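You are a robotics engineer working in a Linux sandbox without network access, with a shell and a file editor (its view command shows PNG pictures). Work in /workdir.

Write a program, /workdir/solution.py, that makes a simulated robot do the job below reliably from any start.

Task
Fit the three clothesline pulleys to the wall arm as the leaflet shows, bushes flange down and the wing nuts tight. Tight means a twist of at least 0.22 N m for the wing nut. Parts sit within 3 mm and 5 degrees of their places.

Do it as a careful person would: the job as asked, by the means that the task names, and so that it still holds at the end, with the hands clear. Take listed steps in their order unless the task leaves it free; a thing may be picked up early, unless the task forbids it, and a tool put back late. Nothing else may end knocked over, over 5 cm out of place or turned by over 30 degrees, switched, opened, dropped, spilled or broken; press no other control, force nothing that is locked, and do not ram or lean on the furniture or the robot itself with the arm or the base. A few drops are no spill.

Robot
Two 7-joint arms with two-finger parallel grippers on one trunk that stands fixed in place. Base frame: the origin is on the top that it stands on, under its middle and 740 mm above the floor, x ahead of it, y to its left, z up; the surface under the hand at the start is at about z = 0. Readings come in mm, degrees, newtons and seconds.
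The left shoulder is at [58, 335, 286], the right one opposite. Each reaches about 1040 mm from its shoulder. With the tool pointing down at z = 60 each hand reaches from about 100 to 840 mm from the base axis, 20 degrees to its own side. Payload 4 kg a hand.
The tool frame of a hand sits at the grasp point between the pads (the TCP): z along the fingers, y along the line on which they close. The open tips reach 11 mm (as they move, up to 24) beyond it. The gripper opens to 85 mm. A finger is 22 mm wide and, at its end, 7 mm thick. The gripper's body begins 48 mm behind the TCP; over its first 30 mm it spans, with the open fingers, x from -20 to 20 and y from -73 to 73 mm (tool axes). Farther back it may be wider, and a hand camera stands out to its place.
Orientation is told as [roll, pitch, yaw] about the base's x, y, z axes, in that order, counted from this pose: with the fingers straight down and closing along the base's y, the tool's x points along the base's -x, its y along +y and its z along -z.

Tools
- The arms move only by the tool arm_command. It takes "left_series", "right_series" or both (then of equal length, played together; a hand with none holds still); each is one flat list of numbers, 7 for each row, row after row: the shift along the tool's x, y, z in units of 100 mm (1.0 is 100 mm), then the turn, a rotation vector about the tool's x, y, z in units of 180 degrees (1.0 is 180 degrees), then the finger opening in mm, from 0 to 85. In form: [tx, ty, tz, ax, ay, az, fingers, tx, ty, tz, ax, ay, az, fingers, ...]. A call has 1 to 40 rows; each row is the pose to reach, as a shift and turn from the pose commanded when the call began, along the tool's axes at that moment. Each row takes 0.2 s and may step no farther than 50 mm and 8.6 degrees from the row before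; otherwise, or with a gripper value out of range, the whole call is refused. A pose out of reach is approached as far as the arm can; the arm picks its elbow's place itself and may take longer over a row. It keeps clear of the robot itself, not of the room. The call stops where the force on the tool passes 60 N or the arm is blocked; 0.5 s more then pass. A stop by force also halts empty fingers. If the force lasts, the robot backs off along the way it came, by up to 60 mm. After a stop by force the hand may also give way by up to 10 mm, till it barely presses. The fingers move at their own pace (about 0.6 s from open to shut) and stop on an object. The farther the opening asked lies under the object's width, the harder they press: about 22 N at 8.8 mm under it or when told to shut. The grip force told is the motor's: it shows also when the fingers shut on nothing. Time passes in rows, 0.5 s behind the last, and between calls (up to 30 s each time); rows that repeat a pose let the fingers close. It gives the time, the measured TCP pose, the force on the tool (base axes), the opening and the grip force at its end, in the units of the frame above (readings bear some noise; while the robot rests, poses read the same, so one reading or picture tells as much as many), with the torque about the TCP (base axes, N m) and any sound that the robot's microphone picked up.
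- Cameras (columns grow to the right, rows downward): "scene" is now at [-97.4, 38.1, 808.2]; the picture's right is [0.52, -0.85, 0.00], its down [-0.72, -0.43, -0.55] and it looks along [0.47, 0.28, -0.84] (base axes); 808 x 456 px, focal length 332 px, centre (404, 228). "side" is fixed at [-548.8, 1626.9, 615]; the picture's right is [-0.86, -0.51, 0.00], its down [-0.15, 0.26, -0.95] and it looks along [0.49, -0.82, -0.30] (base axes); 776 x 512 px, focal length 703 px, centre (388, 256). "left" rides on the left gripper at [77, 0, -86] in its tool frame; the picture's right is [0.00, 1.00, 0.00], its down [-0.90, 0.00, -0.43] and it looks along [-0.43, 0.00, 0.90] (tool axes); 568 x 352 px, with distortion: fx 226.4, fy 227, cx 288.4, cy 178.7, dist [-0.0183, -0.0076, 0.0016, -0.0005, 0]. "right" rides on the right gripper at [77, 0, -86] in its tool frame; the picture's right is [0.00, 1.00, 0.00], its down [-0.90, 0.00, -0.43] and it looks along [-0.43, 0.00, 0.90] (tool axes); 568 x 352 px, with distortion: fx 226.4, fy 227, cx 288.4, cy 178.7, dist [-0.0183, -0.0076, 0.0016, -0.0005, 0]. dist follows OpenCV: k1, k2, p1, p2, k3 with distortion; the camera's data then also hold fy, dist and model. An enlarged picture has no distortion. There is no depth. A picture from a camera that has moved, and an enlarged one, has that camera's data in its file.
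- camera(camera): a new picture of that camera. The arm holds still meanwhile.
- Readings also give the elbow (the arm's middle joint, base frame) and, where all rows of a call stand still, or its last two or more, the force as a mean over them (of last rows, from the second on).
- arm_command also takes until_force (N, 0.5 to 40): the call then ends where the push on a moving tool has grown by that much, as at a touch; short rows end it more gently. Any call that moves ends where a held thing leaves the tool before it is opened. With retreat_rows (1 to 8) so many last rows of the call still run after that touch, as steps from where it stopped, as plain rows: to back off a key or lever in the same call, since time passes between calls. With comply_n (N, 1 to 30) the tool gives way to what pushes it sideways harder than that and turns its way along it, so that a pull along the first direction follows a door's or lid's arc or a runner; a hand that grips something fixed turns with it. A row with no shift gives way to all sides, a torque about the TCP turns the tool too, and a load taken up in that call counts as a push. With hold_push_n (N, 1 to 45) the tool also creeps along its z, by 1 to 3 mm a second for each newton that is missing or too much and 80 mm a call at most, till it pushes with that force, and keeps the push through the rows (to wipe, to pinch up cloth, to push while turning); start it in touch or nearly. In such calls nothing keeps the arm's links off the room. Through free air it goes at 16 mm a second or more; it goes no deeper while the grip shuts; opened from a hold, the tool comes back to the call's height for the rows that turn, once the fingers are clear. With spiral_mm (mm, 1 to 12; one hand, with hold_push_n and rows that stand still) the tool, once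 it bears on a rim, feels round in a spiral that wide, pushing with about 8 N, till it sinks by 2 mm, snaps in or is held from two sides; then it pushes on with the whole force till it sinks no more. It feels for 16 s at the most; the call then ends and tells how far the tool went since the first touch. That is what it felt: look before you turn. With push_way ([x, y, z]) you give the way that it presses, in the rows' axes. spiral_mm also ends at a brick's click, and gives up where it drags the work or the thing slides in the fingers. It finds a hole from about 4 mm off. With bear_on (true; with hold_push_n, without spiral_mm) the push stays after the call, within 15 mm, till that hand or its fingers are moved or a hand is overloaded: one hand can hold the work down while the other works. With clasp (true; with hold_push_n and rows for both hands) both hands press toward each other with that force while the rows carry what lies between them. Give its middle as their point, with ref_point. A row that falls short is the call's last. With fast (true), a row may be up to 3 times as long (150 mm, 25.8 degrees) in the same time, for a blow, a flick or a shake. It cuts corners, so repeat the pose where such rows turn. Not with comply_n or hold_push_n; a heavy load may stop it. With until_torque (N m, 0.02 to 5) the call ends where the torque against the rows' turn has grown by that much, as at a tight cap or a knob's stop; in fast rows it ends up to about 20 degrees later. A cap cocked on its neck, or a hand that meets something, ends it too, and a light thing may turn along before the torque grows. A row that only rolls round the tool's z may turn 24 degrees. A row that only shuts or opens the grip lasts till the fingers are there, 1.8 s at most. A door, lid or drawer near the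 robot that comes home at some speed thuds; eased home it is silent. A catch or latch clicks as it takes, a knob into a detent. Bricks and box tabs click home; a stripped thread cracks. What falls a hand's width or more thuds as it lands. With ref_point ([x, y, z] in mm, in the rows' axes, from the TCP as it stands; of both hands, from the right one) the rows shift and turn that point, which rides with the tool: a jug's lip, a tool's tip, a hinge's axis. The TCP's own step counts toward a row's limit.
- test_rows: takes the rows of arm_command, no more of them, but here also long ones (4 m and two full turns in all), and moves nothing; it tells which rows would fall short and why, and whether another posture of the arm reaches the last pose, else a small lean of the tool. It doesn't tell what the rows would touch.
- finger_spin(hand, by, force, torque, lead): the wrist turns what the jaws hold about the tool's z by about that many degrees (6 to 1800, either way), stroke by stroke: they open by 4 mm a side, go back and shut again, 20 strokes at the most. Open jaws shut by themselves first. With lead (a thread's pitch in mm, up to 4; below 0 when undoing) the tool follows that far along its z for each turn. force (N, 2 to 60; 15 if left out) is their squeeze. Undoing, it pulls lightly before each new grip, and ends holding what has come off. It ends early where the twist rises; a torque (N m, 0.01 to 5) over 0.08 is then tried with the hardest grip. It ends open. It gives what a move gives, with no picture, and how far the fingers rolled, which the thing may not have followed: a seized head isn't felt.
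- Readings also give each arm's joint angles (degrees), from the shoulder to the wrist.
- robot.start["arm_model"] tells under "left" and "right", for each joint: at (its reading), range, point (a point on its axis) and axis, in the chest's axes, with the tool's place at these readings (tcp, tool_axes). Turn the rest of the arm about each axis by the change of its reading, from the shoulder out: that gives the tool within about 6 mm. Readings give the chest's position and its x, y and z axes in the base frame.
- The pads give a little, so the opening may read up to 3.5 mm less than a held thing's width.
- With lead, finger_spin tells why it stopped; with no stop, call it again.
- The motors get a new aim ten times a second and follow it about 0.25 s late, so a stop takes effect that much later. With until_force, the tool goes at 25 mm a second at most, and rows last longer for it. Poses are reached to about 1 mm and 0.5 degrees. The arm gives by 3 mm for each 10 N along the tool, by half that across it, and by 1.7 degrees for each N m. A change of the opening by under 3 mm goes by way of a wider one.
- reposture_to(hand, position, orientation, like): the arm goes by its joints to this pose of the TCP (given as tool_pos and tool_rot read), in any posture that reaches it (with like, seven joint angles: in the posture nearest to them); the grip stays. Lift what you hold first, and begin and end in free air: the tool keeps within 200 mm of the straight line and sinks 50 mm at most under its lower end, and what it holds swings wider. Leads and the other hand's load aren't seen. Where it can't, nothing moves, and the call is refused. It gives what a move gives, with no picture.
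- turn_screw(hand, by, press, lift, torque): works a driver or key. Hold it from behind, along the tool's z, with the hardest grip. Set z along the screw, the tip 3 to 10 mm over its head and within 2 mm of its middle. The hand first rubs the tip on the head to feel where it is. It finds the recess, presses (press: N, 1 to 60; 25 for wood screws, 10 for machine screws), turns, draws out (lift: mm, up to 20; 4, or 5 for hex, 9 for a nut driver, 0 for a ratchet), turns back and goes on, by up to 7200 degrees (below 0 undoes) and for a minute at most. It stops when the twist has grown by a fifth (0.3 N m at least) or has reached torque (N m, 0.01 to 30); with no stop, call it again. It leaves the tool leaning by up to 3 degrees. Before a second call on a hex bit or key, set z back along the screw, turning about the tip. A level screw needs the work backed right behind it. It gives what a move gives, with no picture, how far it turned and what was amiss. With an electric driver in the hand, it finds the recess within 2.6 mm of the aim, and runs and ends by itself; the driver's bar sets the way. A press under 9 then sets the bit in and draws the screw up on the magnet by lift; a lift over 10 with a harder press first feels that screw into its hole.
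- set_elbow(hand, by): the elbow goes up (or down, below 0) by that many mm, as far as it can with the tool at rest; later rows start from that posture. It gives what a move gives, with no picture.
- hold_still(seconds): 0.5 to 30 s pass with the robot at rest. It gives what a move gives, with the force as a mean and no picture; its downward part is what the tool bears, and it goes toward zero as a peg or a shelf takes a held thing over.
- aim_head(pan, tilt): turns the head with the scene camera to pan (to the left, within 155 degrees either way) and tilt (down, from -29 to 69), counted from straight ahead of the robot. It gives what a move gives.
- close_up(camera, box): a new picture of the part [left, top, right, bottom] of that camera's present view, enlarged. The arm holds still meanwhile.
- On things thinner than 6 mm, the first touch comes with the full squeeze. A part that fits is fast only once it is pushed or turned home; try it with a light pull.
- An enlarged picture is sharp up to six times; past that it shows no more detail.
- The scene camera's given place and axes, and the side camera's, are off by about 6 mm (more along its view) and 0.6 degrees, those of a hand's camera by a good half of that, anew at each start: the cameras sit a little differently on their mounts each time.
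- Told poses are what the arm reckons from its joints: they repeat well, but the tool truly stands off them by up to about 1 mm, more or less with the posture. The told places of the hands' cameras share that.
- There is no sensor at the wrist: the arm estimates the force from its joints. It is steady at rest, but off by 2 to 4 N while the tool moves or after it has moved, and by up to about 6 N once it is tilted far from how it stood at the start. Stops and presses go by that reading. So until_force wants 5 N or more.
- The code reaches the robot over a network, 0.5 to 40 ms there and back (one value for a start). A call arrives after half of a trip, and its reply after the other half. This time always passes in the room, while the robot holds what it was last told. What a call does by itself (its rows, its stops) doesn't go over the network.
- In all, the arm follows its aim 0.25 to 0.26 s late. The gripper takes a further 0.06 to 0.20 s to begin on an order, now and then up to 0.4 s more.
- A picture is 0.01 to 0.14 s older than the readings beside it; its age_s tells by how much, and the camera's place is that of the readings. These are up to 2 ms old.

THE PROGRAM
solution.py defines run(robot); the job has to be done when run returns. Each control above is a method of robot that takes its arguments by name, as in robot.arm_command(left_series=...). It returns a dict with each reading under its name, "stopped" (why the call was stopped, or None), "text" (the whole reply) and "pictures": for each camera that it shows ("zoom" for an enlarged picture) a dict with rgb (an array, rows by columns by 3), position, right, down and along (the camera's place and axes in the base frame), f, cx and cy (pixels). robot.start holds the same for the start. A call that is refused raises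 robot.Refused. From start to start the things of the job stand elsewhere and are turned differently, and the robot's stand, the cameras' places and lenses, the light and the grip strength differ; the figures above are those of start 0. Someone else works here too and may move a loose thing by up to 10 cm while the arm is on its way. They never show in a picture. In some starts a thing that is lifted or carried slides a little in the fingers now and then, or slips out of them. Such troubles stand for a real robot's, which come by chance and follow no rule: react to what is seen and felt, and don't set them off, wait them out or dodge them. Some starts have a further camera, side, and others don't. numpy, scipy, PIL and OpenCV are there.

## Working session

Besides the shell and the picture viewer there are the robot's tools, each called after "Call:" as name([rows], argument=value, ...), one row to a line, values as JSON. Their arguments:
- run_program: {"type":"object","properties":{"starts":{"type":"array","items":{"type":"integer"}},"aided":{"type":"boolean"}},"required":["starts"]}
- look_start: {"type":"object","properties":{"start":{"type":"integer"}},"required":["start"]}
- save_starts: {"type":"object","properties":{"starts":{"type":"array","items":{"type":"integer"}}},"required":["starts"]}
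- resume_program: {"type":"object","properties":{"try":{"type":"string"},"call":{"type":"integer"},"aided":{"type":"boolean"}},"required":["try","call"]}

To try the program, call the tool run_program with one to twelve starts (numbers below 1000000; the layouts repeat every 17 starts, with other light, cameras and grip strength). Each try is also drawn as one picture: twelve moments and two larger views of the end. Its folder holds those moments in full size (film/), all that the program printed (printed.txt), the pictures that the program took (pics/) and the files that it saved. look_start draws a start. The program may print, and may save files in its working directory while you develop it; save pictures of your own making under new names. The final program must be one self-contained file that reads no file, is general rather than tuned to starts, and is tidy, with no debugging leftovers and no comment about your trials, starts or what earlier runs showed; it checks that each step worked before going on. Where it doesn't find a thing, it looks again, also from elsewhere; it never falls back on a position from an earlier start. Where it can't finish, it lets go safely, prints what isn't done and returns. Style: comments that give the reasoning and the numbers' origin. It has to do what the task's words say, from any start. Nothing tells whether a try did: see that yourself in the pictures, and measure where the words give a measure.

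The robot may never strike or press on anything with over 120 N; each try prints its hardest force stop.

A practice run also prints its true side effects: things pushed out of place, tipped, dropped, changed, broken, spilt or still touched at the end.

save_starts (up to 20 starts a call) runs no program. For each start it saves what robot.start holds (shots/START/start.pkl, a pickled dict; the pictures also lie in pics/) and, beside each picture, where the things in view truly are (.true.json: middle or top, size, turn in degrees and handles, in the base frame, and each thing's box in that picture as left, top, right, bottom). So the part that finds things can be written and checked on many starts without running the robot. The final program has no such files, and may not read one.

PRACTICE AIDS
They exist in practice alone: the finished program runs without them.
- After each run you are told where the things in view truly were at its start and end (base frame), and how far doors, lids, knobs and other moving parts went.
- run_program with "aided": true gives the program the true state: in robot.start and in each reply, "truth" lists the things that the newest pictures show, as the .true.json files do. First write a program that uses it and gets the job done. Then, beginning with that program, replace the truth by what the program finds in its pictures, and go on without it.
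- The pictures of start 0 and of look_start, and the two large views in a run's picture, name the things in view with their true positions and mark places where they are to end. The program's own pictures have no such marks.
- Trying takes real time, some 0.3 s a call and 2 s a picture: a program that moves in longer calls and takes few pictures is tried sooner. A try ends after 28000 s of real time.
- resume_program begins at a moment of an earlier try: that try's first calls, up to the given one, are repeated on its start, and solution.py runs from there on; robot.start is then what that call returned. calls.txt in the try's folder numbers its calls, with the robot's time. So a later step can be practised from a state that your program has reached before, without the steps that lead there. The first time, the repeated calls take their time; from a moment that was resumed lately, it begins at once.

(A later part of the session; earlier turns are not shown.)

```bash
cd /workdir && ls -la . src dev && wc -l src/*.py && cat src/10_geometry.py src/20_shapes.py
```

```text
.:
total 68
drwxr-xr-x  9 agent agent  4096 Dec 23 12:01 .
drwxr-xr-x 22 root  root   4096 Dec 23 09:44 ..
drwxr-xr-x  2 agent agent  4096 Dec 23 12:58 dev
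drwxr-xr-x  2 agent agent  4096 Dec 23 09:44 pics
drwxr-xr-x 18 agent agent  4096 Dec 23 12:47 runs
drwxr-xr-x 39 agent agent  4096 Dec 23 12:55 shots
-rw-r--r--  1 agent agent 30266 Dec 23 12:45 solution.py
drwxr-xr-x  2 agent agent  4096 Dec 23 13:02 src
drwxr-xr-x  3 agent agent  4096 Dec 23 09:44 start0
drwxr-xr-x  2 agent agent  4096 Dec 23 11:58 tmp

dev:
total 148
drwxr-xr-x 2 agent agent 4096 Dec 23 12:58 .
drwxr-xr-x 9 agent agent 4096 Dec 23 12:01 ..
-rw-r--r-- 1 agent agent 3161 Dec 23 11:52 base0.py
-rw-r--r-- 1 agent agent  707 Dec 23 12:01 dbg.py
-rw-r--r-- 1 agent agent 1263 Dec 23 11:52 e1.py
-rw-r--r-- 1 agent agent 1095 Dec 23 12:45 e10.py
-rw-r--r-- 1 agent agent 2043 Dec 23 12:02 e2.py
-rw-r--r-- 1 agent agent 1632 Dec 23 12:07 e3.py
-rw-r--r-- 1 agent agent  738 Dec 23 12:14 e4.py
-rw-r--r-- 1 agent agent 1122 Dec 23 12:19 e5.py
-rw-r--r-- 1 agent agent  483 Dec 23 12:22 e6.py
-rw-r--r-- 1 agent agent  247 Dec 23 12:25 e7.py
-rw-r--r-- 1 agent agent  724 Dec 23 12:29 e8.py
-rw-r--r-- 1 agent agent  883 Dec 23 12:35 e9.py
-rw-r--r-- 1 agent agent 4364 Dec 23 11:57 geo.py
-rw-r--r-- 1 agent agent 3026 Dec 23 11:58 geo2.py
-rw-r--r-- 1 agent agent 1622 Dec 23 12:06 ik1.py
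-rw-r--r-- 1 agent agent  979 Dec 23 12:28 ik2.py
-rwxr-xr-x 1 agent agent  134 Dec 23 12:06 pl.sh
-rw-r--r-- 1 agent agent 1938 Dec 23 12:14 shapefit.py
-rw-r--r-- 1 agent agent  636 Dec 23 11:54 sheet.py
-rw-r--r-- 1 agent agent  852 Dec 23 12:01 t1.py
-rw-r--r-- 1 agent agent 3701 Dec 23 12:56 t10.py
-rw-r--r-- 1 agent agent 1983 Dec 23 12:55 t11.py
-rw-r--r-- 1 agent agent  491 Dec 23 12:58 t12.py
-rw-r--r-- 1 agent agent  818 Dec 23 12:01 t2.py
-rw-r--r-- 1 agent agent  462 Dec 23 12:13 t3.py
-rw-r--r-- 1 agent agent 1600 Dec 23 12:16 t4.py
-rw-r--r-- 1 agent agent 1055 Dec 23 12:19 t5.py
-rw-r--r-- 1 agent agent  964 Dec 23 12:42 t6.py
-rw-r--r-- 1 agent agent 1163 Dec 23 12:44 t7.py
-rw-r--r-- 1 agent agent  617 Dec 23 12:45 t8.py
-rw-r--r-- 1 agent agent  778 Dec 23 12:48 t9.py
-rw-r--r-- 1 agent agent 3216 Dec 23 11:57 vis0.py
-rw-r--r-- 1 agent agent 3260 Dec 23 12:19 x0.py
-rw-r--r-- 1 agent agent 1070 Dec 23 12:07 x1.py

src:
total 56
drwxr-xr-x 2 agent agent 4096 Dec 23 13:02 .
drwxr-xr-x 9 agent agent 4096 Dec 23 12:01 ..
-rw-r--r-- 1 agent agent 2498 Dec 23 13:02 10_geometry.py
-rw-r--r-- 1 agent agent 6602 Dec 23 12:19 20_shapes.py
-rw-r--r-- 1 agent agent 9184 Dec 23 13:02 30_vision.py
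-rw-r--r-- 1 agent agent 5092 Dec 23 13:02 40_body.py
-rw-r--r-- 1 agent agent 6129 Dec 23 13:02 50_world.py
-rw-r--r-- 1 agent agent 6579 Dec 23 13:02 60_robot.py
   99 src/10_geometry.py
  132 src/20_shapes.py
  176 src/30_vision.py
  104 src/40_body.py
  132 src/50_world.py
  142 src/60_robot.py
  785 total
import itertools
from collections import namedtuple
from dataclasses import dataclass

import cv2
import numpy as np
from scipy.optimize import least_squares
from scipy.spatial.distance import cdist
from scipy.spatial.transform import Rotation

# ---------------------------------------------------------------------------
# Frames. A pose is a 4 x 4 matrix; lengths are in mm and angles in degrees.
# ---------------------------------------------------------------------------

X, Y, Z = np.eye(3)
FINGERS_DOWN = np.diag([-1.0, 1.0, -1.0])  # the tool's axes at roll = pitch = yaw = 0


def frame(position=(0, 0, 0), axes=None):
    pose = np.eye(4)
    pose[:3, 3] = position
    if axes is not None:
        pose[:3, :3] = axes
    return pose


def turn(vector):
    """The rotation matrix of a rotation vector."""
    return Rotation.from_rotvec(vector, degrees=True).as_matrix()


def turn_of(axes):
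    """The rotation vector of a rotation matrix."""
    return Rotation.from_matrix(axes).as_rotvec(degrees=True)


def apply(pose, points):
    return np.asarray(points, float) @ pose[:3, :3].T + pose[:3, 3]


def inverse(pose):
    return frame(-pose[:3, :3].T @ pose[:3, 3], pose[:3, :3].T)


def shifted(pose, by):
    return frame(pose[:3, 3] + by, pose[:3, :3])


def upright(x, y, z=0.0, yaw=0.0):
    return frame((x, y, z), turn(yaw * Z))


def turned_about(pose, pivot, vector):
    """The pose after a turn about an axis through the pivot."""
    rotation = turn(vector)
    return frame(pivot - rotation @ pivot, rotation) @ pose


def levelled(pose):
    """The pose with its z set upright by the shortest turn."""
    axis = unit(np.cross(pose[:3, 2], Z))
    return turned_about(pose, pose[:3, 3], axis * tilt(pose))


def tilt(pose):
    return angle_between(pose[:3, 2], Z)


def heading(vector):
    return np.degrees(np.arctan2(vector[1], vector[0]))


def angle_between(a, b):
    return np.degrees(np.arccos(np.clip(unit(a) @ unit(b), -1, 1)))


def wrapped(angle, period=360.0):
    return (angle + period / 2) % period - period / 2


def length(vectors):
    return np.linalg.norm(vectors, axis=-1)


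def unit(vectors):
    return vectors / np.maximum(length(vectors)[..., None], 1e-9)


def apart(a, b):
    """The distance between two poses as seen from above."""
    return length(a[:2, 3] - b[:2, 3])


def span(half, step):
    """Steps from -half to half, with 0 among them."""
    count = int(round(half / step))
    return np.arange(-count, count + 1) * step


# ---------------------------------------------------------------------------
# Solid models of the things, for fitting their edges to pictures.
# ---------------------------------------------------------------------------


def in_polygon(polygon, a, b):
    inside = np.zeros(a.shape, bool)
    for (a0, b0), (a1, b1) in zip(polygon, np.roll(polygon, -1, 0)):
        if b0 != b1:
            inside ^= ((b0 > b) != (b1 > b)) & (a < a0 + (b - b0) * (a1 - a0) / (b1 - b0))
    return inside


def line_points(start, end, spacing):
    """Points along a line and its direction at each."""
    count = max(1, int(length(end - start) / spacing))
    share = (np.arange(count)[:, None] + 0.5) / count
    return start + (end - start) * share, np.tile(unit(end - start), (count, 1))


class Turned:
    """A body turned about z, from its (radius, height) profile, outer side rising."""

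    def __init__(self, profile, spacing=1.0):
        self.profile = np.array(profile, float)
        self.spacing = spacing

    def contains(self, points):
        return in_polygon(self.profile, length(points[..., :2]), points[..., 2])

    def edges(self, eye):
        for (r, z), (next_r, next_z) in zip(self.profile, np.roll(self.profile, -1, 0)):
            angle = np.linspace(0, 2 * np.pi, int(2 * np.pi * r / self.spacing), endpoint=False)
            outward = np.c_[np.cos(angle), np.sin(angle), 0 * angle]
            yield outward * r + z * Z, np.cross(Z, outward)
            if next_z - z > 2:
                # The outline of a cone lies where its tangent plane holds the eye.
                cosine = (r + (next_r - r) * (eye[2] - z) / (next_z - z)) / length(eye[:2])
                if abs(cosine) < 1:
                    for side in (-1, 1):
                        way = turn((heading(eye) + side * np.degrees(np.arccos(cosine))) * Z) @ X
                        yield line_points(way * r + z * Z, way * next_r + next_z * Z, self.spacing)


class Slab:
    """A convex (y, z) outline drawn out along x, with its edges rounded by a radius."""

    def __init__(self, outline, x_range, rounding=0.0, spacing=1.0):
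        self.outline = np.array(outline, float)
        self.x_range = x_range
        self.rounding = rounding
        self.spacing = spacing
        corners = np.c_[np.zeros(len(outline)), self.outline]
        sides = list(zip(corners, np.roll(corners, -1, 0)))
        normals = [unit(np.cross(b - a, X)) for a, b in sides]
        normals = [n * np.sign(n @ (a - corners.mean(0))) for n, (a, _) in zip(normals, sides)]
        low, high = x_range[0] * X, x_range[1] * X
        self.creases = []  # the ends of each edge and the normals of its two faces
        for k, (a, b) in enumerate(sides):
            self.creases += [(a + low, b + low, normals[k], -X), (a + high, b + high, normals[k], X),
                             (a + low, a + high, normals[k], normals[k - 1])]

    def contains(self, points):
        # The core alone counts, or the slab would hide its own rounded outline.
        margin = self.rounding / 2
        inside = (points[..., 0] > self.x_range[0] + margin) & (points[..., 0] < self.x_range[1] - margin)
        for start, _, normal, _ in self.creases[::3]:
            inside &= (points - start) @ normal < -margin
        return inside

    def edges(self, eye):
        for start, end, first, second in self.creases:
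            sight = eye - (start + end) / 2
            faces_seen = int(sight @ first > 0) + int(sight @ second > 0)
            # A rounded edge is sharp in a picture only where it is the outline.
            if faces_seen == 1 or (faces_seen == 2 and not self.rounding):
                outward = unit(np.cross(end - start, sight))
                outward *= np.sign(outward @ (first + second))
                inset = self.rounding * (outward - (first + second) / (1 + first @ second))
                trim = unit(end - start) * self.rounding
                yield line_points(start + trim + inset, end - trim + inset, self.spacing)


def block(x_range, y_range, z_range, **options):
    (y0, y1), (z0, z1) = y_range, z_range
    return Slab([(y0, z0), (y1, z0), (y1, z1), (y0, z1)], x_range, **options)


class Shape:
    """Solids that make up one thing, each of them hiding the others' edges."""

    def __init__(self, *solids, bore=0.0):
        self.solids = solids
        self.bore = bore  # the radius of a hole along z through all of them

    def hides(self, points, eye):
        # Sight lines are sampled finely next to the point and coarsely farther off.
        line = points[:, None] + unit(eye - points)[:, None] * np.geomspace(0.5, 110, 64)[:, None]
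        solid = np.any([solid.contains(line) for solid in self.solids], 0)
        return (solid & (length(line[..., :2]) >= self.bore)).any(1)

    def edges(self, eye):
        pieces = [piece for solid in self.solids for piece in solid.edges(eye)]
        points, tangents = (np.vstack(column) for column in zip(*pieces))
        seen = ~self.hides(points, eye)
        return points[seen], tangents[seen]


# All sizes below were measured on enlarged pictures of the things. Each part's frame has
# its origin under its bore and z along the bore; a guard's legs and a nut's wings lie along y.
BUSH = Shape(Turned([(4.4, 0), (12, 0), (12, 3), (7.5, 3), (7.5, 23), (6.5, 24), (4.4, 24)]))
SHEAVE = Shape(Turned([(7.9, 1.2), (9.1, 0), (24, 0), (24, 4), (19, 9), (24, 14), (24, 18),
                       (9.1, 18), (7.9, 16.8)], spacing=1.5))
GUARD = Shape(block((-13.9, 13.9), (-31, 31), (31.4, 36)),
              block((-13.6, 13.6), (-31.2, -27.7), (0, 34), rounding=1.0),
              block((-13.6, 13.6), (27.7, 31.2), (0, 34), rounding=1.0),
              Turned([(4.77, 36)], spacing=0.4), Turned([(4.77, 31.4)], spacing=0.4), bore=4.77)
WING = [(6, 10.9), (7, 3), (12.7, 3.6), (20.4, 13.9), (19.9, 17.9), (18.6, 21.3), (12.2, 21.1)]
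NUT = Shape(Turned([(4.3, 0), (9.55, 0), (7.86, 11), (4.3, 11)], spacing=0.6),
            Slab(WING, (-2, 2), rounding=0.7),
            Slab([(-y, z) for y, z in WING], (-2, 2), rounding=0.7))

# The wall arm's frame lies on the table under the middle stud, x away from the wall plate.
STUD_X = (-105.0, 0.0, 105.0)
DECK_Z, STUD_TOP_Z = 16.0, 55.0
WALL_ARM = Shape(block((-180, 140), (-27, 27), (0, DECK_Z), spacing=4),
                 block((-185, -180), (-45, 45), (0, 80), spacing=4))
# A stud is plain up to z = 39.5 and bright above, where its thread is.
STUD = Shape(Turned([(0, DECK_Z), (3.9, DECK_Z), (3.9, 39.5), (3.9, 53.5), (2.8, STUD_TOP_Z),
                     (0, STUD_TOP_Z)], spacing=0.6))
```

```bash
cd /workdir && cat src/30_vision.py src/40_body.py
```

```text
# ---------------------------------------------------------------------------
# Fitting a model to a picture: a coarse search on a grid, then least squares.
# ---------------------------------------------------------------------------


class View:
    """An undistorted picture with its camera's pose (x right, y down, z along the view)."""

    def __init__(self, picture, mounting=np.eye(4)):
        self.rgb = picture["rgb"]
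        self.f = picture["f"]
        self.centre = np.array([picture["cx"], picture["cy"]]) - 0.5  # as an array index
        self.size = np.array(self.rgb.shape[1::-1])
        axes = np.c_[picture["right"], picture["down"], picture["along"]]
        self.told = frame(picture["position"], Rotation.from_matrix(axes).as_matrix())
        self.pose = self.told @ mounting
        self.eye = self.pose[:3, 3]
        # The root evens out the strength of edges between light and shade.
        self.tone = 16 * np.sqrt(self.rgb.astype(np.float32) + 8)
        self.smooth = cv2.GaussianBlur(self.tone, (0, 0), 1.0)
        self.fields = {}
        self.blocked = np.zeros(self.rgb.shape[:2], np.uint8)

    def project(self, points):
        local = (points - self.eye) @ self.pose[:3, :3]
        return local[..., :2] / np.maximum(local[..., 2:], 1.0) * self.f + self.centre

    def on_level(self, pixels, z):
        """Where the sight lines of these pixels come down to the height z."""
        local = (np.asarray(pixels, float) - self.centre) / self.f
        rays = local @ self.pose[:3, :2].T + self.pose[:3, 2]
        return self.eye + rays * (z - self.eye[2]) / np.minimum(rays[..., 2:], -1e-3)

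    def shows(self, pixels, margin=0.0):
        return np.all((pixels >= margin) & (pixels <= self.size - 1 - margin), -1)

    def sees(self, points, margin=0.0):
        """Whether the points are in the picture, with nothing known in front of them."""
        pixels = self.project(points)
        column, row = np.clip(pixels.round(), 0, self.size - 1).astype(int).T
        return self.shows(pixels, margin) & (self.blocked[row, column] == 0)

    def block(self, points):
        """Marks what the hull of these points covers as not to be looked at."""
        ahead = points[(points - self.eye) @ self.pose[:3, 2] > 10]
        if len(ahead) > 2:
            cv2.fillConvexPoly(self.blocked, cv2.convexHull(self.project(ahead).round().astype(np.int32)), 1)

    def block_balls(self, balls):
        # The balls' outlines are widened by a sixth, to fill the notches between them.
        for *centre, radius in balls:
            across = unit(np.cross(centre - self.eye, self.pose[:3, 1]))
            ring = turn(np.arange(0, 360, 30)[:, None] * unit(centre - self.eye)) @ across
            if length(centre - self.eye) > 1.2 * radius:
                self.block(centre + ring * radius * 7 / 6)

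    def pixels_per_mm(self, point):
        return self.f / max((point - self.eye) @ self.pose[:3, 2], 1.0)

    def normals(self, points, tangents):
        """The pixels of edge points and the normals of their edges in the picture."""
        pixels = self.project(points)
        along = unit(self.project(points + 0.1 * tangents) - pixels)
        return pixels, np.stack([-along[..., 1], along[..., 0]], -1)

    def edge_field(self, coarseness):
        """The way edges run at each pixel, as cosine and sine of twice their normal's angle.

        Any clear edge counts about 1, so that glare and shadow weigh no more than a faint
        outline. The picture is shrunk by about the coarseness, which is returned as well.
        """
        shrink = 2 ** (max(0, round(2 * np.log2(coarseness))) / 2)
        if shrink not in self.fields:
            small = cv2.resize(self.tone, None, fx=1 / shrink, fy=1 / shrink, interpolation=cv2.INTER_AREA)
            small = cv2.GaussianBlur(small, (0, 0), 0.7)
            gx, gy = (cv2.Sobel(small, cv2.CV_32F, *order, scale=1 / 8) for order in ((1, 0), (0, 1)))
            xx, yy, xy = (gx * gx).sum(2), (gy * gy).sum(2), (gx * gy).sum(2)
            # 4 tone steps a pixel is a few times the cameras' grain.
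            field = np.dstack([xx - yy, 2 * xy]) / (xx + yy + 4.0 ** 2)[..., None]
            self.fields[shrink] = np.pad(field, ((1, 1), (1, 1), (0, 0)))
        return self.fields[shrink], shrink

    def support(self, points, tangents, shifts, coarseness):
        """How well the picture bears out these edges (0 to 1), for each shift of them."""
        field, shrink = self.edge_field(coarseness)
        _, normal = self.normals(points, tangents)
        wanted = np.c_[normal[:, 0] ** 2 - normal[:, 1] ** 2, 2 * normal[:, 0] * normal[:, 1]]
        pixels = (self.project(points + shifts[:, None]) + 0.5) / shrink + 0.5
        found = cv2.remap(field, pixels.astype(np.float32), None, cv2.INTER_LINEAR)
        return (found * wanted).sum(2).mean(1)

    def nearest_edges(self, pixels, normals, reach):
        """The offset along each normal to the likeliest edge, and how clear that is (0 to 1)."""
        offsets = span(reach + 1, 0.5)
        line = pixels[:, None] + normals[:, None] * offsets[:, None]
        beside = np.c_[-normals[:, 1], normals[:, 0]][:, None]
        tone = sum(cv2.remap(self.smooth, (line + k * beside).astype(np.float32), None, cv2.INTER_LINEAR)
                   for k in (-1.5, 0, 1.5)) / 3
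        slope = length(tone[:, 2:] - tone[:, :-2])
        before, here, after = slope[:, :-2], slope[:, 1:-1], slope[:, 2:]
        offsets = offsets[2:-2]
        clearness = here ** 2 / (here ** 2 + 5.0 ** 2) * ((here >= before) & (here >= after))
        best = np.arange(len(pixels)), (clearness * np.exp(-0.7 * (offsets / reach) ** 2)).argmax(1)
        bend = np.minimum(before[best] - 2 * here[best] + after[best], -1e-6)
        peak = offsets[best[1]] + 0.25 * np.clip((before[best] - after[best]) / bend, -1, 1)
        return peak, clearness[best] * self.shows(pixels, reach + 2)


def edges_in_view(view, shape, pose, screens=()):
    """The shape's edges (in its own frame) that none of the (shape, pose) screens hides."""
    points, tangents = shape.edges(apply(inverse(pose), view.eye))
    seen = np.ones(len(points), bool)
    for screen, place in screens:
        back = inverse(place)
        seen &= ~screen.hides(apply(back @ pose, points), apply(back, view.eye))
    return points[seen], tangents[seen]


def search(view, shape, poses, shifts, step, screens=()):
    """The best (support, pose) among the poses, each tried at all shifts, which lie step apart."""
    best = (0.0, poses[0])
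    for pose in poses:
        points, tangents = edges_in_view(view, shape, pose, screens)
        if len(points) < 10:
            continue
        keep = slice(None, None, 1 + len(points) // 250)
        support = view.support(apply(pose, points[keep]), tangents[keep] @ pose[:3, :3].T, shifts,
                               0.6 * step * view.pixels_per_mm(pose[:3, 3]))
        if support.max() > best[0]:
            best = (support.max(), shifted(pose, shifts[support.argmax()]))
    return best


def grid(step, *half_vectors):
    """All shifts, step apart, within plus and minus each of the vectors."""
    lines = [span(length(half), step)[:, None] * unit(np.asarray(half, float)) for half in half_vectors]
    return np.array([sum(parts) for parts in itertools.product(*lines)])


def refine(view, shape, pose, leeway, screens=(), axes=np.eye(3), reach=0.8):
    """Draws the shape's edges onto the picture's; returns (support, pose).

    leeway holds the expected errors of the given pose: three shifts and three turns in axes.
    reach is how far off (mm) an edge is first looked for.
    """
    def moved(change):
        return frame(pose[:3, 3] + axes @ change[:3], turn(axes @ change[3:]) @ pose[:3, :3])

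    change = np.zeros(6)
    scale = view.pixels_per_mm(pose[:3, 3])
    for share in (1.0, 0.7, 0.5, 0.3, 0.2):
        pixel_reach = max(2.0, reach * scale * share)
        now = moved(change)
        points, tangents = edges_in_view(view, shape, now, screens)
        if len(points) < 10:
            return 0.0, pose
        pixels, normals = view.normals(apply(now, points), tangents @ now[:3, :3].T)
        offsets, clearness = view.nearest_edges(pixels, normals, pixel_reach)
        targets = pixels + normals * offsets[:, None]

        def misses(trial):
            return ((view.project(apply(moved(trial), points)) - targets) * normals).sum(1)

        for _ in range(4):
            miss = misses(change)
            slopes = np.stack([(misses(change + 0.01 * k) - miss) / 0.01 for k in np.eye(6)], 1)
            # Neighbours err together, so all points count as 20 measurements of 0.3 pixels.
            weight = clearness / (1 + (3 * miss / pixel_reach) ** 2) * 20 / len(points) / 0.3 ** 2
            firmness = 1 / np.square(leeway)
            change = change - np.linalg.solve(slopes.T * weight @ slopes + np.diag(firmness),
                                              slopes.T @ (weight * miss) + firmness * change)
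    now = moved(change)
    support = view.support(apply(now, points), tangents @ now[:3, :3].T, np.zeros((1, 3)), 0.2 * scale)
    return support[0], now


# ---------------------------------------------------------------------------
# The robot's body: joint angles for a pose, and the room that an arm takes up.
# ---------------------------------------------------------------------------

# From robot.start["arm_model"], without the joints' sideways offsets of about 10 mm. That is
# close enough to judge reach and clearance; the robot itself finds the exact angles.
SHOULDERS = {"left": np.array([60.0, 330.0, 286.0]), "right": np.array([60.0, -330.0, 286.0])}
UPPER_ARM, FOREARM, WRIST_TO_TCP = 420.8, 314.3, 309.5
JOINT_SENSE = {"left": np.array([-1, 1, 1, 1, 1, 1, 1]), "right": np.array([1, 1, -1, 1, -1, 1, -1])}
# Well inside the joints' ranges, so that the small moves at a pose meet no limit.
JOINTS_LOW = np.array([-160, -100, -150, 22, -150, 12, -145])
JOINTS_HIGH = np.array([160, 100, 150, 142, 150, 110, 145])
PAD_HALF_WIDTH = 11.0


def frames(positions, axes):
    poses = np.tile(np.eye(4), (len(positions), 1, 1))
    poses[:, :3, 3], poses[:, :3, :3] = positions, axes
    return poses


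def swing(about_z, about_y):
    return Rotation.from_euler("ZY", np.c_[about_z, about_y], degrees=True).as_matrix()


def bearings(vectors):
    """The two angles of the swing that turns z onto each unit vector."""
    return heading(vectors.T), np.degrees(np.arccos(np.clip(vectors[:, 2], -1, 1)))


def arm_at(hand, joints):
    """The elbow's places and the tool's poses for rows of joint angles."""
    angle = (joints * JOINT_SENSE[hand]).T
    upper = swing(angle[0], angle[1])
    fore = upper @ swing(angle[2], angle[3])
    tool = fore @ swing(angle[4], angle[5]) @ swing(angle[6] + 180, 0 * angle[6])
    elbows = SHOULDERS[hand] + UPPER_ARM * upper[:, :, 2]
    return elbows, frames(elbows + FOREARM * fore[:, :, 2] + WRIST_TO_TCP * tool[:, :, 2], tool)


def joints_for(hand, poses, swivel=0.0):
    """Joint angles for each tool pose, with the elbow swung by swivel from straight up."""
    reach = poses[:, :3, 3] - WRIST_TO_TCP * poses[:, :3, 2] - SHOULDERS[hand]
    distance, way = length(reach)[:, None], unit(reach)
    along = np.clip((UPPER_ARM ** 2 - FOREARM ** 2 + distance ** 2) / (2 * distance), -UPPER_ARM, UPPER_ARM)
    up = unit(Z - way * way[:, 2:])
    aside = np.cos(np.radians(swivel)) * up + np.sin(np.radians(swivel)) * np.cross(way, up)
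    elbows = way * along + aside * np.sqrt(UPPER_ARM ** 2 - along ** 2)
    angles, axes = [], np.eye(3)[None]
    for link in (unit(elbows), unit(reach - elbows), poses[:, :3, 2]):
        angles += bearings((link[:, None] @ axes)[:, 0])
        axes = axes @ swing(*angles[-2:])
    angles.append(heading(-(poses[:, None, :3, 0] @ axes)[:, 0].T))
    return np.transpose(angles) * JOINT_SENSE[hand]


def in_range(joints):
    return np.all((joints >= JOINTS_LOW) & (joints <= JOINTS_HIGH), -1)


def tip_reach(opening):
    """How far the finger tips stand beyond the TCP: 11 mm when open, 24 when shut.

    Between these they move on the arc of their links, which are 57 mm long.
    """
    return 11 + (np.sqrt(57.15 ** 2 - (opening / 2 - 4.9) ** 2) - 43) * 13 / 14.1


def balls_along(start, end, radius):
    """Balls (x, y, z, radius) that fill a rod."""
    count = 2 + int(length(np.subtract(end, start)) / radius)
    return np.c_[np.linspace(start, end, count), np.full(count, radius)]


def hand_balls(opening):
    """The hand in its tool frame: the told sizes, and beyond them what the cameras show."""
    tip, gap = tip_reach(opening), opening / 2
    rods = [((0, 0, -85), (0, 0, -140), 40), ((0, 0, -170), (0, 0, -WRIST_TO_TCP), 48),
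            ((76, 0, -92), (45, 0, -125), 24), ((-38, 0, -88), (-38, 0, -120), 22),
            ((55, -28, -175), (55, 28, -175), 26)]
    for side in (-1, 1):
        rods += [((-7, side * (gap + 4), tip - z), (7, side * (gap + 4), tip - z), 4) for z in (4, 11)]
        rods += [((-5, side * (gap + 6), tip - z), (5, side * (gap + 6), tip - z), 7) for z in (21, 32)]
        rods += [((0, side * (gap + 12), tip - 48), (0, side * (36 + gap * 0.4), -72), 17)]
    return np.vstack([balls_along(*rod) for rod in rods])


def arm_balls(hand, elbows, poses, carried):
    """For each posture, the balls of both long links and those carried in the tool's frame."""
    share = np.linspace(0, 1, 8)[:, None]
    wrists = poses[:, :3, 3] - WRIST_TO_TCP * poses[:, :3, 2]
    links = [a[:, None] + (b - a)[:, None] * share for a, b in ((SHOULDERS[hand][None], elbows), (elbows, wrists))]
    tool = carried[:, :3] @ poses[:, :3, :3].transpose(0, 2, 1) + poses[:, None, :3, 3]
    radii = np.r_[np.full(16, 54.0), carried[:, 3]]
    return np.dstack([np.hstack(links + [tool]), np.tile(radii, (len(poses), 1))])


def pedestal_balls(hand):
    return balls_along(SHOULDERS[hand] * (1, 1, 0), SHOULDERS[hand], 52)


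# The mast stands at the origin on a round foot with a bracket, and leans back to the head.
MAST_BALLS = np.vstack([balls_along((0, 0, 0), (0, 0, 40), 56), balls_along((-100, 0, 85), (62, 0, 85), 32),
                        balls_along((-15, 0, 100), (-170, 0, 760), 28), [(-165, 0, 850, 100)]])
```

```bash
cd /workdir && cat src/50_world.py src/60_robot.py
```

```text
# ---------------------------------------------------------------------------
# What is known of the things on the table, and how near the robot comes to them.
# ---------------------------------------------------------------------------


@dataclass(frozen=True, eq=False)
class Kind:
    name: str
    shape: Shape
    half: tuple      # the half sizes of its footprint along x and y, inside the rounding
    rounding: float
    height: float
    period: float    # the turn about its bore that leaves it the same; 0 if it is round
    width: float     # across the fingers, which close along its y
    grip_z: float    # the height on the bore that the tool points at
    depth: float     # how far beyond that point the finger tips reach
    floor_z: float   # the height that the tips stay above
    seat_z: float    # the height of its base when it is fitted

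    def yaws(self, step=15.0):
        """The turns about its bore that leave it the same."""
        return np.arange(0, 360, self.period or step)

    def grip(self, lean):
        """The tool's pose in the part's frame, leaning about the line on which the fingers close."""
        axes = turn(lean * Y) @ FINGERS_DOWN
        corner = PAD_HALF_WIDTH * abs(axes[0, 2])
        depth = min(self.depth, (self.grip_z - self.floor_z - corner) / -axes[2, 2])
        return frame(self.grip_z * Z - axes[:, 2] * (tip_reach(self.width) - depth), axes)

    def balls(self):
        radius = min(self.half) + self.rounding
        end = Y * (max(self.half) + self.rounding - radius)
        return np.vstack([balls_along(z * Z - end, z * Z + end, radius)
                          for z in (min(radius, self.height / 2), max(self.height - radius, self.height / 2))])


# The order is the leaflet's. A bush is held by its barrel, a sheave by both rims, a guard by
# its legs and a nut by its wing tips. The flange lies on the deck and the sheave on the
# flange (3 mm); the guard's plate lies on the bush (24 mm) and the nut on that plate.
BUSHES = Kind("bush", BUSH, (0, 0), 12, 24, 0, 15, 15, 8, 5, DECK_Z)
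SHEAVES = Kind("sheave", SHEAVE, (0, 0), 24, 18, 0, 48, 9, 7.5, 1.5, DECK_Z + 3)
GUARDS = Kind("guard", GUARD, (14, 31.5), 0, 36, 180, 63, 24, 12, 3, DECK_Z + 24 - 31.4)
NUTS = Kind("wing nut", NUT, (0, 11), 10, 22, 180, 41, 15, 7, 3, DECK_Z + 24 + 4.6)
KINDS = (BUSHES, SHEAVES, GUARDS, NUTS)

TABLE_HALF = (400, 700)
# The leaflet's board leans back by 145 mm over its height of 262 mm; its prop ends at 193 mm.
LEAFLET_HALF_WIDTH, LEAFLET_TOP, LEAFLET_DEPTH = 210, np.array([145.0, 0.0, 262.0]), 193
# Nothing that lies on the table, wherever it may be put, is higher than the wall plate.
CLUTTER_Z = 82


@dataclass(eq=False)
class Part:
    kind: Kind
    pose: np.ndarray

    def middle(self):
        return apply(self.pose, Z * self.kind.height / 2)

    def solid(self):
        (x, y), kind = self.kind.half, self.kind
        return solid(self.pose, (-x, x), (-y, y), (0, kind.height), kind.rounding)


Solid = namedtuple("Solid", "pose half rounding")  # a box, widened all round its z by the rounding


def solid(pose, x_range, y_range, z_range, rounding=0.0):
    low, high = np.transpose([x_range, y_range, z_range])
    return Solid(pose @ frame((low + high) / 2), (high - low) / 2, rounding)


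def corners(box, margin=0.0):
    signs = np.array(list(itertools.product((-1, 1), repeat=3)))
    return apply(box.pose, signs * (box.half + (box.rounding, box.rounding, 0) + margin))


def gaps(balls, solids):
    """The distance from each ball to the nearest solid."""
    nearest = np.full(balls.shape[:-1], np.inf)
    for box in solids:
        beyond = np.abs(apply(inverse(box.pose), balls[..., :3])) - box.half
        aside = np.hypot(*np.maximum(beyond[..., :2], 0).T).T - box.rounding
        nearest = np.minimum(nearest, np.hypot(np.maximum(aside, 0), np.maximum(beyond[..., 2], 0)))
    return nearest - balls[..., 3]


class World:
    def __init__(self):
        self.table = None     # its middle, with x toward the wall behind the leaflet
        self.leaflet = None   # the middle of its lower edge, with x toward its back
        self.wall_arm = None
        self.doubt = 45.0     # how far off table and leaflet may be; the head sees them to 40 mm
        self.loose = []
        self.fitted = [[], [], []]  # the kinds on each stud

    def stud(self, index, z=0.0):
        return self.wall_arm @ frame((STUD_X[index], 0, z))

    def stack(self, index):
        return [Part(kind, self.stud(index, kind.seat_z)) for kind in self.fitted[index]]

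    def lacking(self, kind):
        return [index for index, kinds in enumerate(self.fitted) if kind not in kinds]

    def of_kind(self, kind):
        return [part for part in self.loose if part.kind is kind]

    def leaflet_solids(self, margin=0.0):
        wide = (-LEAFLET_HALF_WIDTH - margin, LEAFLET_HALF_WIDTH + margin)
        board = self.leaflet @ frame(axes=turn(Y * angle_between(LEAFLET_TOP, Z)))
        return [solid(board, (-margin, 20), wide, (-margin, length(LEAFLET_TOP) + margin)),
                solid(self.leaflet, (LEAFLET_TOP[0] / 2, LEAFLET_DEPTH + margin), wide, (0, LEAFLET_TOP[2] / 2))]

    def room_solids(self):
        """The leaflet, and the walls along the table's back and its right end."""
        far, (deep, wide) = 2000, np.subtract(TABLE_HALF, self.doubt)
        return self.leaflet_solids(self.doubt) + [solid(self.table, (deep, far), (-far, far), (0, far)),
                                                  solid(self.table, (-far, far), (-far, -wide), (0, far))]

    def wall_arm_solids(self):
        return [solid(self.wall_arm, (-180, 140), (-27, 27), (0, DECK_Z)),
                solid(self.wall_arm, (-185, -180), (-45, 45), (0, 80))]

    def clutter_solids(self, but_part=None, but_stud=None):
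        solids = self.wall_arm_solids() + [part.solid() for part in self.loose if part is not but_part]
        for index in set(range(3)) - {but_stud}:
            solids += [solid(self.stud(index), (0, 0), (0, 0), (0, STUD_TOP_Z), 4)]
            solids += [part.solid() for part in self.stack(index)]
        return solids
# ---------------------------------------------------------------------------
# The robot's controls: cameras and arms.
# ---------------------------------------------------------------------------


class Trouble(Exception):
    """A step did not work out. The job looks again and tries anew."""


class Link:
    """Passes calls on to the robot and keeps the newest of each reading."""

    def __init__(self, robot):
        self.robot = robot
        self.readings = dict(robot.start)

    def call(self, control, **arguments):
        try:
            reply = getattr(self.robot, control)(**arguments)
        except self.robot.Refused as refusal:
            raise Trouble(f"{control} was refused: {refusal}") from refusal
        self.readings.update(reply)
        return reply


class Camera:
    """Takes enlarged pictures only, as these have no distortion."""

    def __init__(self, link, name, carrier=lambda: np.eye(4)):
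        self.link, self.name, self.carrier = link, name, carrier
        first = View(link.robot.start["pictures"][name])
        self.f, self.centre, self.size = first.f, first.centre, first.size
        self.on_carrier = inverse(carrier()) @ first.told
        self.mounting = np.eye(4)  # where it truly sits, seen from its told place

    def cut(self, middle, zoom):
        """A picture of the view about this pixel. Beyond six times it would get no sharper."""
        extent = np.round(self.size / np.clip(zoom, 1, 6))
        low = np.clip(np.round(middle - extent / 2), 0, self.size - extent)
        reply = self.link.call("close_up", camera=self.name, box=[int(v) for v in (*low, *(low + extent))])
        return View(reply["pictures"]["zoom"], self.mounting)

    def whole(self):
        return self.cut(self.centre, 1)

    def around(self, point, radius):
        local = apply(inverse(self.carrier() @ self.on_carrier @ self.mounting), point)
        scale = self.f / max(local[2], 1.0)
        return self.cut(local[:2] * scale + self.centre, self.size[1] / (2 * radius * scale))


class Arm:
    def __init__(self, link, hand):
        self.link, self.hand = link, hand
        # Rows count from the pose last commanded, which differs a little from the one reached.
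        self.aim = self.pose()
        self.fingers = 85.0
        self.load = None  # the part that it holds, with its pose in the tool's frame
        self.camera = Camera(link, hand, self.pose)
        self.calibrated = False

    def reading(self, name):
        return np.array(self.link.readings[f"{self.hand}_{name}"], float)

    def pose(self):
        axes = Rotation.from_euler("xyz", self.reading("tool_rot"), degrees=True).as_matrix()
        return frame(self.reading("tool_pos"), axes @ FINGERS_DOWN)

    def joints(self):
        return self.reading("joint angles")

    def opening(self):
        return float(self.reading("opening"))

    def carried_balls(self):
        balls = [hand_balls(self.opening())]
        if self.load:
            held = self.load.kind.balls()
            balls.append(np.c_[apply(self.load.pose, held[:, :3]), held[:, 3]])
        return np.vstack(balls)

    def balls(self):
        links = arm_balls(self.hand, self.reading("elbow")[None], self.pose()[None], self.carried_balls())
        return np.vstack([links[0], pedestal_balls(self.hand)])

    def finger_screen(self):
        """The fingers as a (shape, pose) that hides what lies behind them."""
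        gap, tip = self.opening() / 2, tip_reach(self.opening())
        return Shape(*[block((-11.5, 11.5), sorted((side * (gap + 0.2), side * (gap + 9))), (tip - 60, tip + 0.5))
                       for side in (1, -1)]), self.pose()

    def settle(self):
        self.link.call("hold_still", seconds=0.5)

    def conclude(self, reply, goal, expected_stop=False):
        """Notes where a move has left the arm; tells whether it ended early."""
        stopped = bool(reply["stopped"])
        # The arm keeps within 1 mm and 0.5 degrees of its aim, and gives 3 mm for each 10 N.
        error = inverse(goal) @ self.pose()
        short = length(error[:3, 3]) > 8 or length(turn_of(error[:3, :3])) > 4
        self.aim = self.pose() if stopped or short else goal
        if self.load and self.opening() < self.load.kind.width - 6:
            raise Trouble(f"the {self.load.kind.name} has left the {self.hand} hand")
        if (stopped and not expected_stop) or (short and not stopped):
            raise Trouble(f"the {self.hand} arm did not get there: {reply['stopped'] or 'out of reach'}")
        return stopped

    def play(self, rows, **stops):
        """Runs rows of (shift, turn, opening) in the tool's axes; tells whether they ended early."""
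        series = [float(v) for shift, vector, fingers in rows for v in (*shift / 100, *vector / 180, fingers)]
        reply = self.link.call("arm_command", **{f"{self.hand}_series": series}, **stops)
        shift, vector, self.fingers = rows[-1]
        return self.conclude(reply, self.aim @ frame(shift, turn(vector)), bool(stops))

    def follow(self, poses, **stops):
        steps = [inverse(self.aim) @ pose for pose in poses]
        return self.play([(step[:3, 3], turn_of(step[:3, :3]), self.fingers) for step in steps], **stops)

    def move(self, goal, stride=25.0, **stops):
        """Goes straight to the goal, by stride mm and 8 degrees a row at the most."""
        step = inverse(self.aim) @ goal
        shift, vector = step[:3, 3], turn_of(step[:3, :3])
        count = int(min(1 + max(length(shift) / stride, length(vector) / 8), 40))
        return self.play([(shift * k / count, vector * k / count, self.fingers) for k in range(1, count + 1)], **stops)

    def feel(self, goal, force=9.0):
        """Goes slowly toward the goal; tells whether it touched something. The force reading errs by 4 N."""
        return self.move(goal, stride=5.0, until_force=force)

    def set_fingers(self, opening):
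        self.play([(0 * Z, 0 * Z, opening)])

    def roll_rows(self, angle, fingers):
        # The last joint makes 70 degrees a second; beyond that the whole arm would swing along.
        count = int(np.ceil(abs(angle) / 12))
        return [(0 * Z, Z * angle * k / count, fingers) for k in range(1, count + 1)]

    def reposture(self, goal, joints):
        angles = Rotation.from_matrix(goal[:3, :3] @ FINGERS_DOWN).as_euler("xyz", degrees=True)
        reply = self.link.call("reposture_to", hand=self.hand, position=goal[:3, 3].tolist(),
                               orientation=angles.tolist(), like=joints.tolist())
        self.conclude(reply, goal)
```

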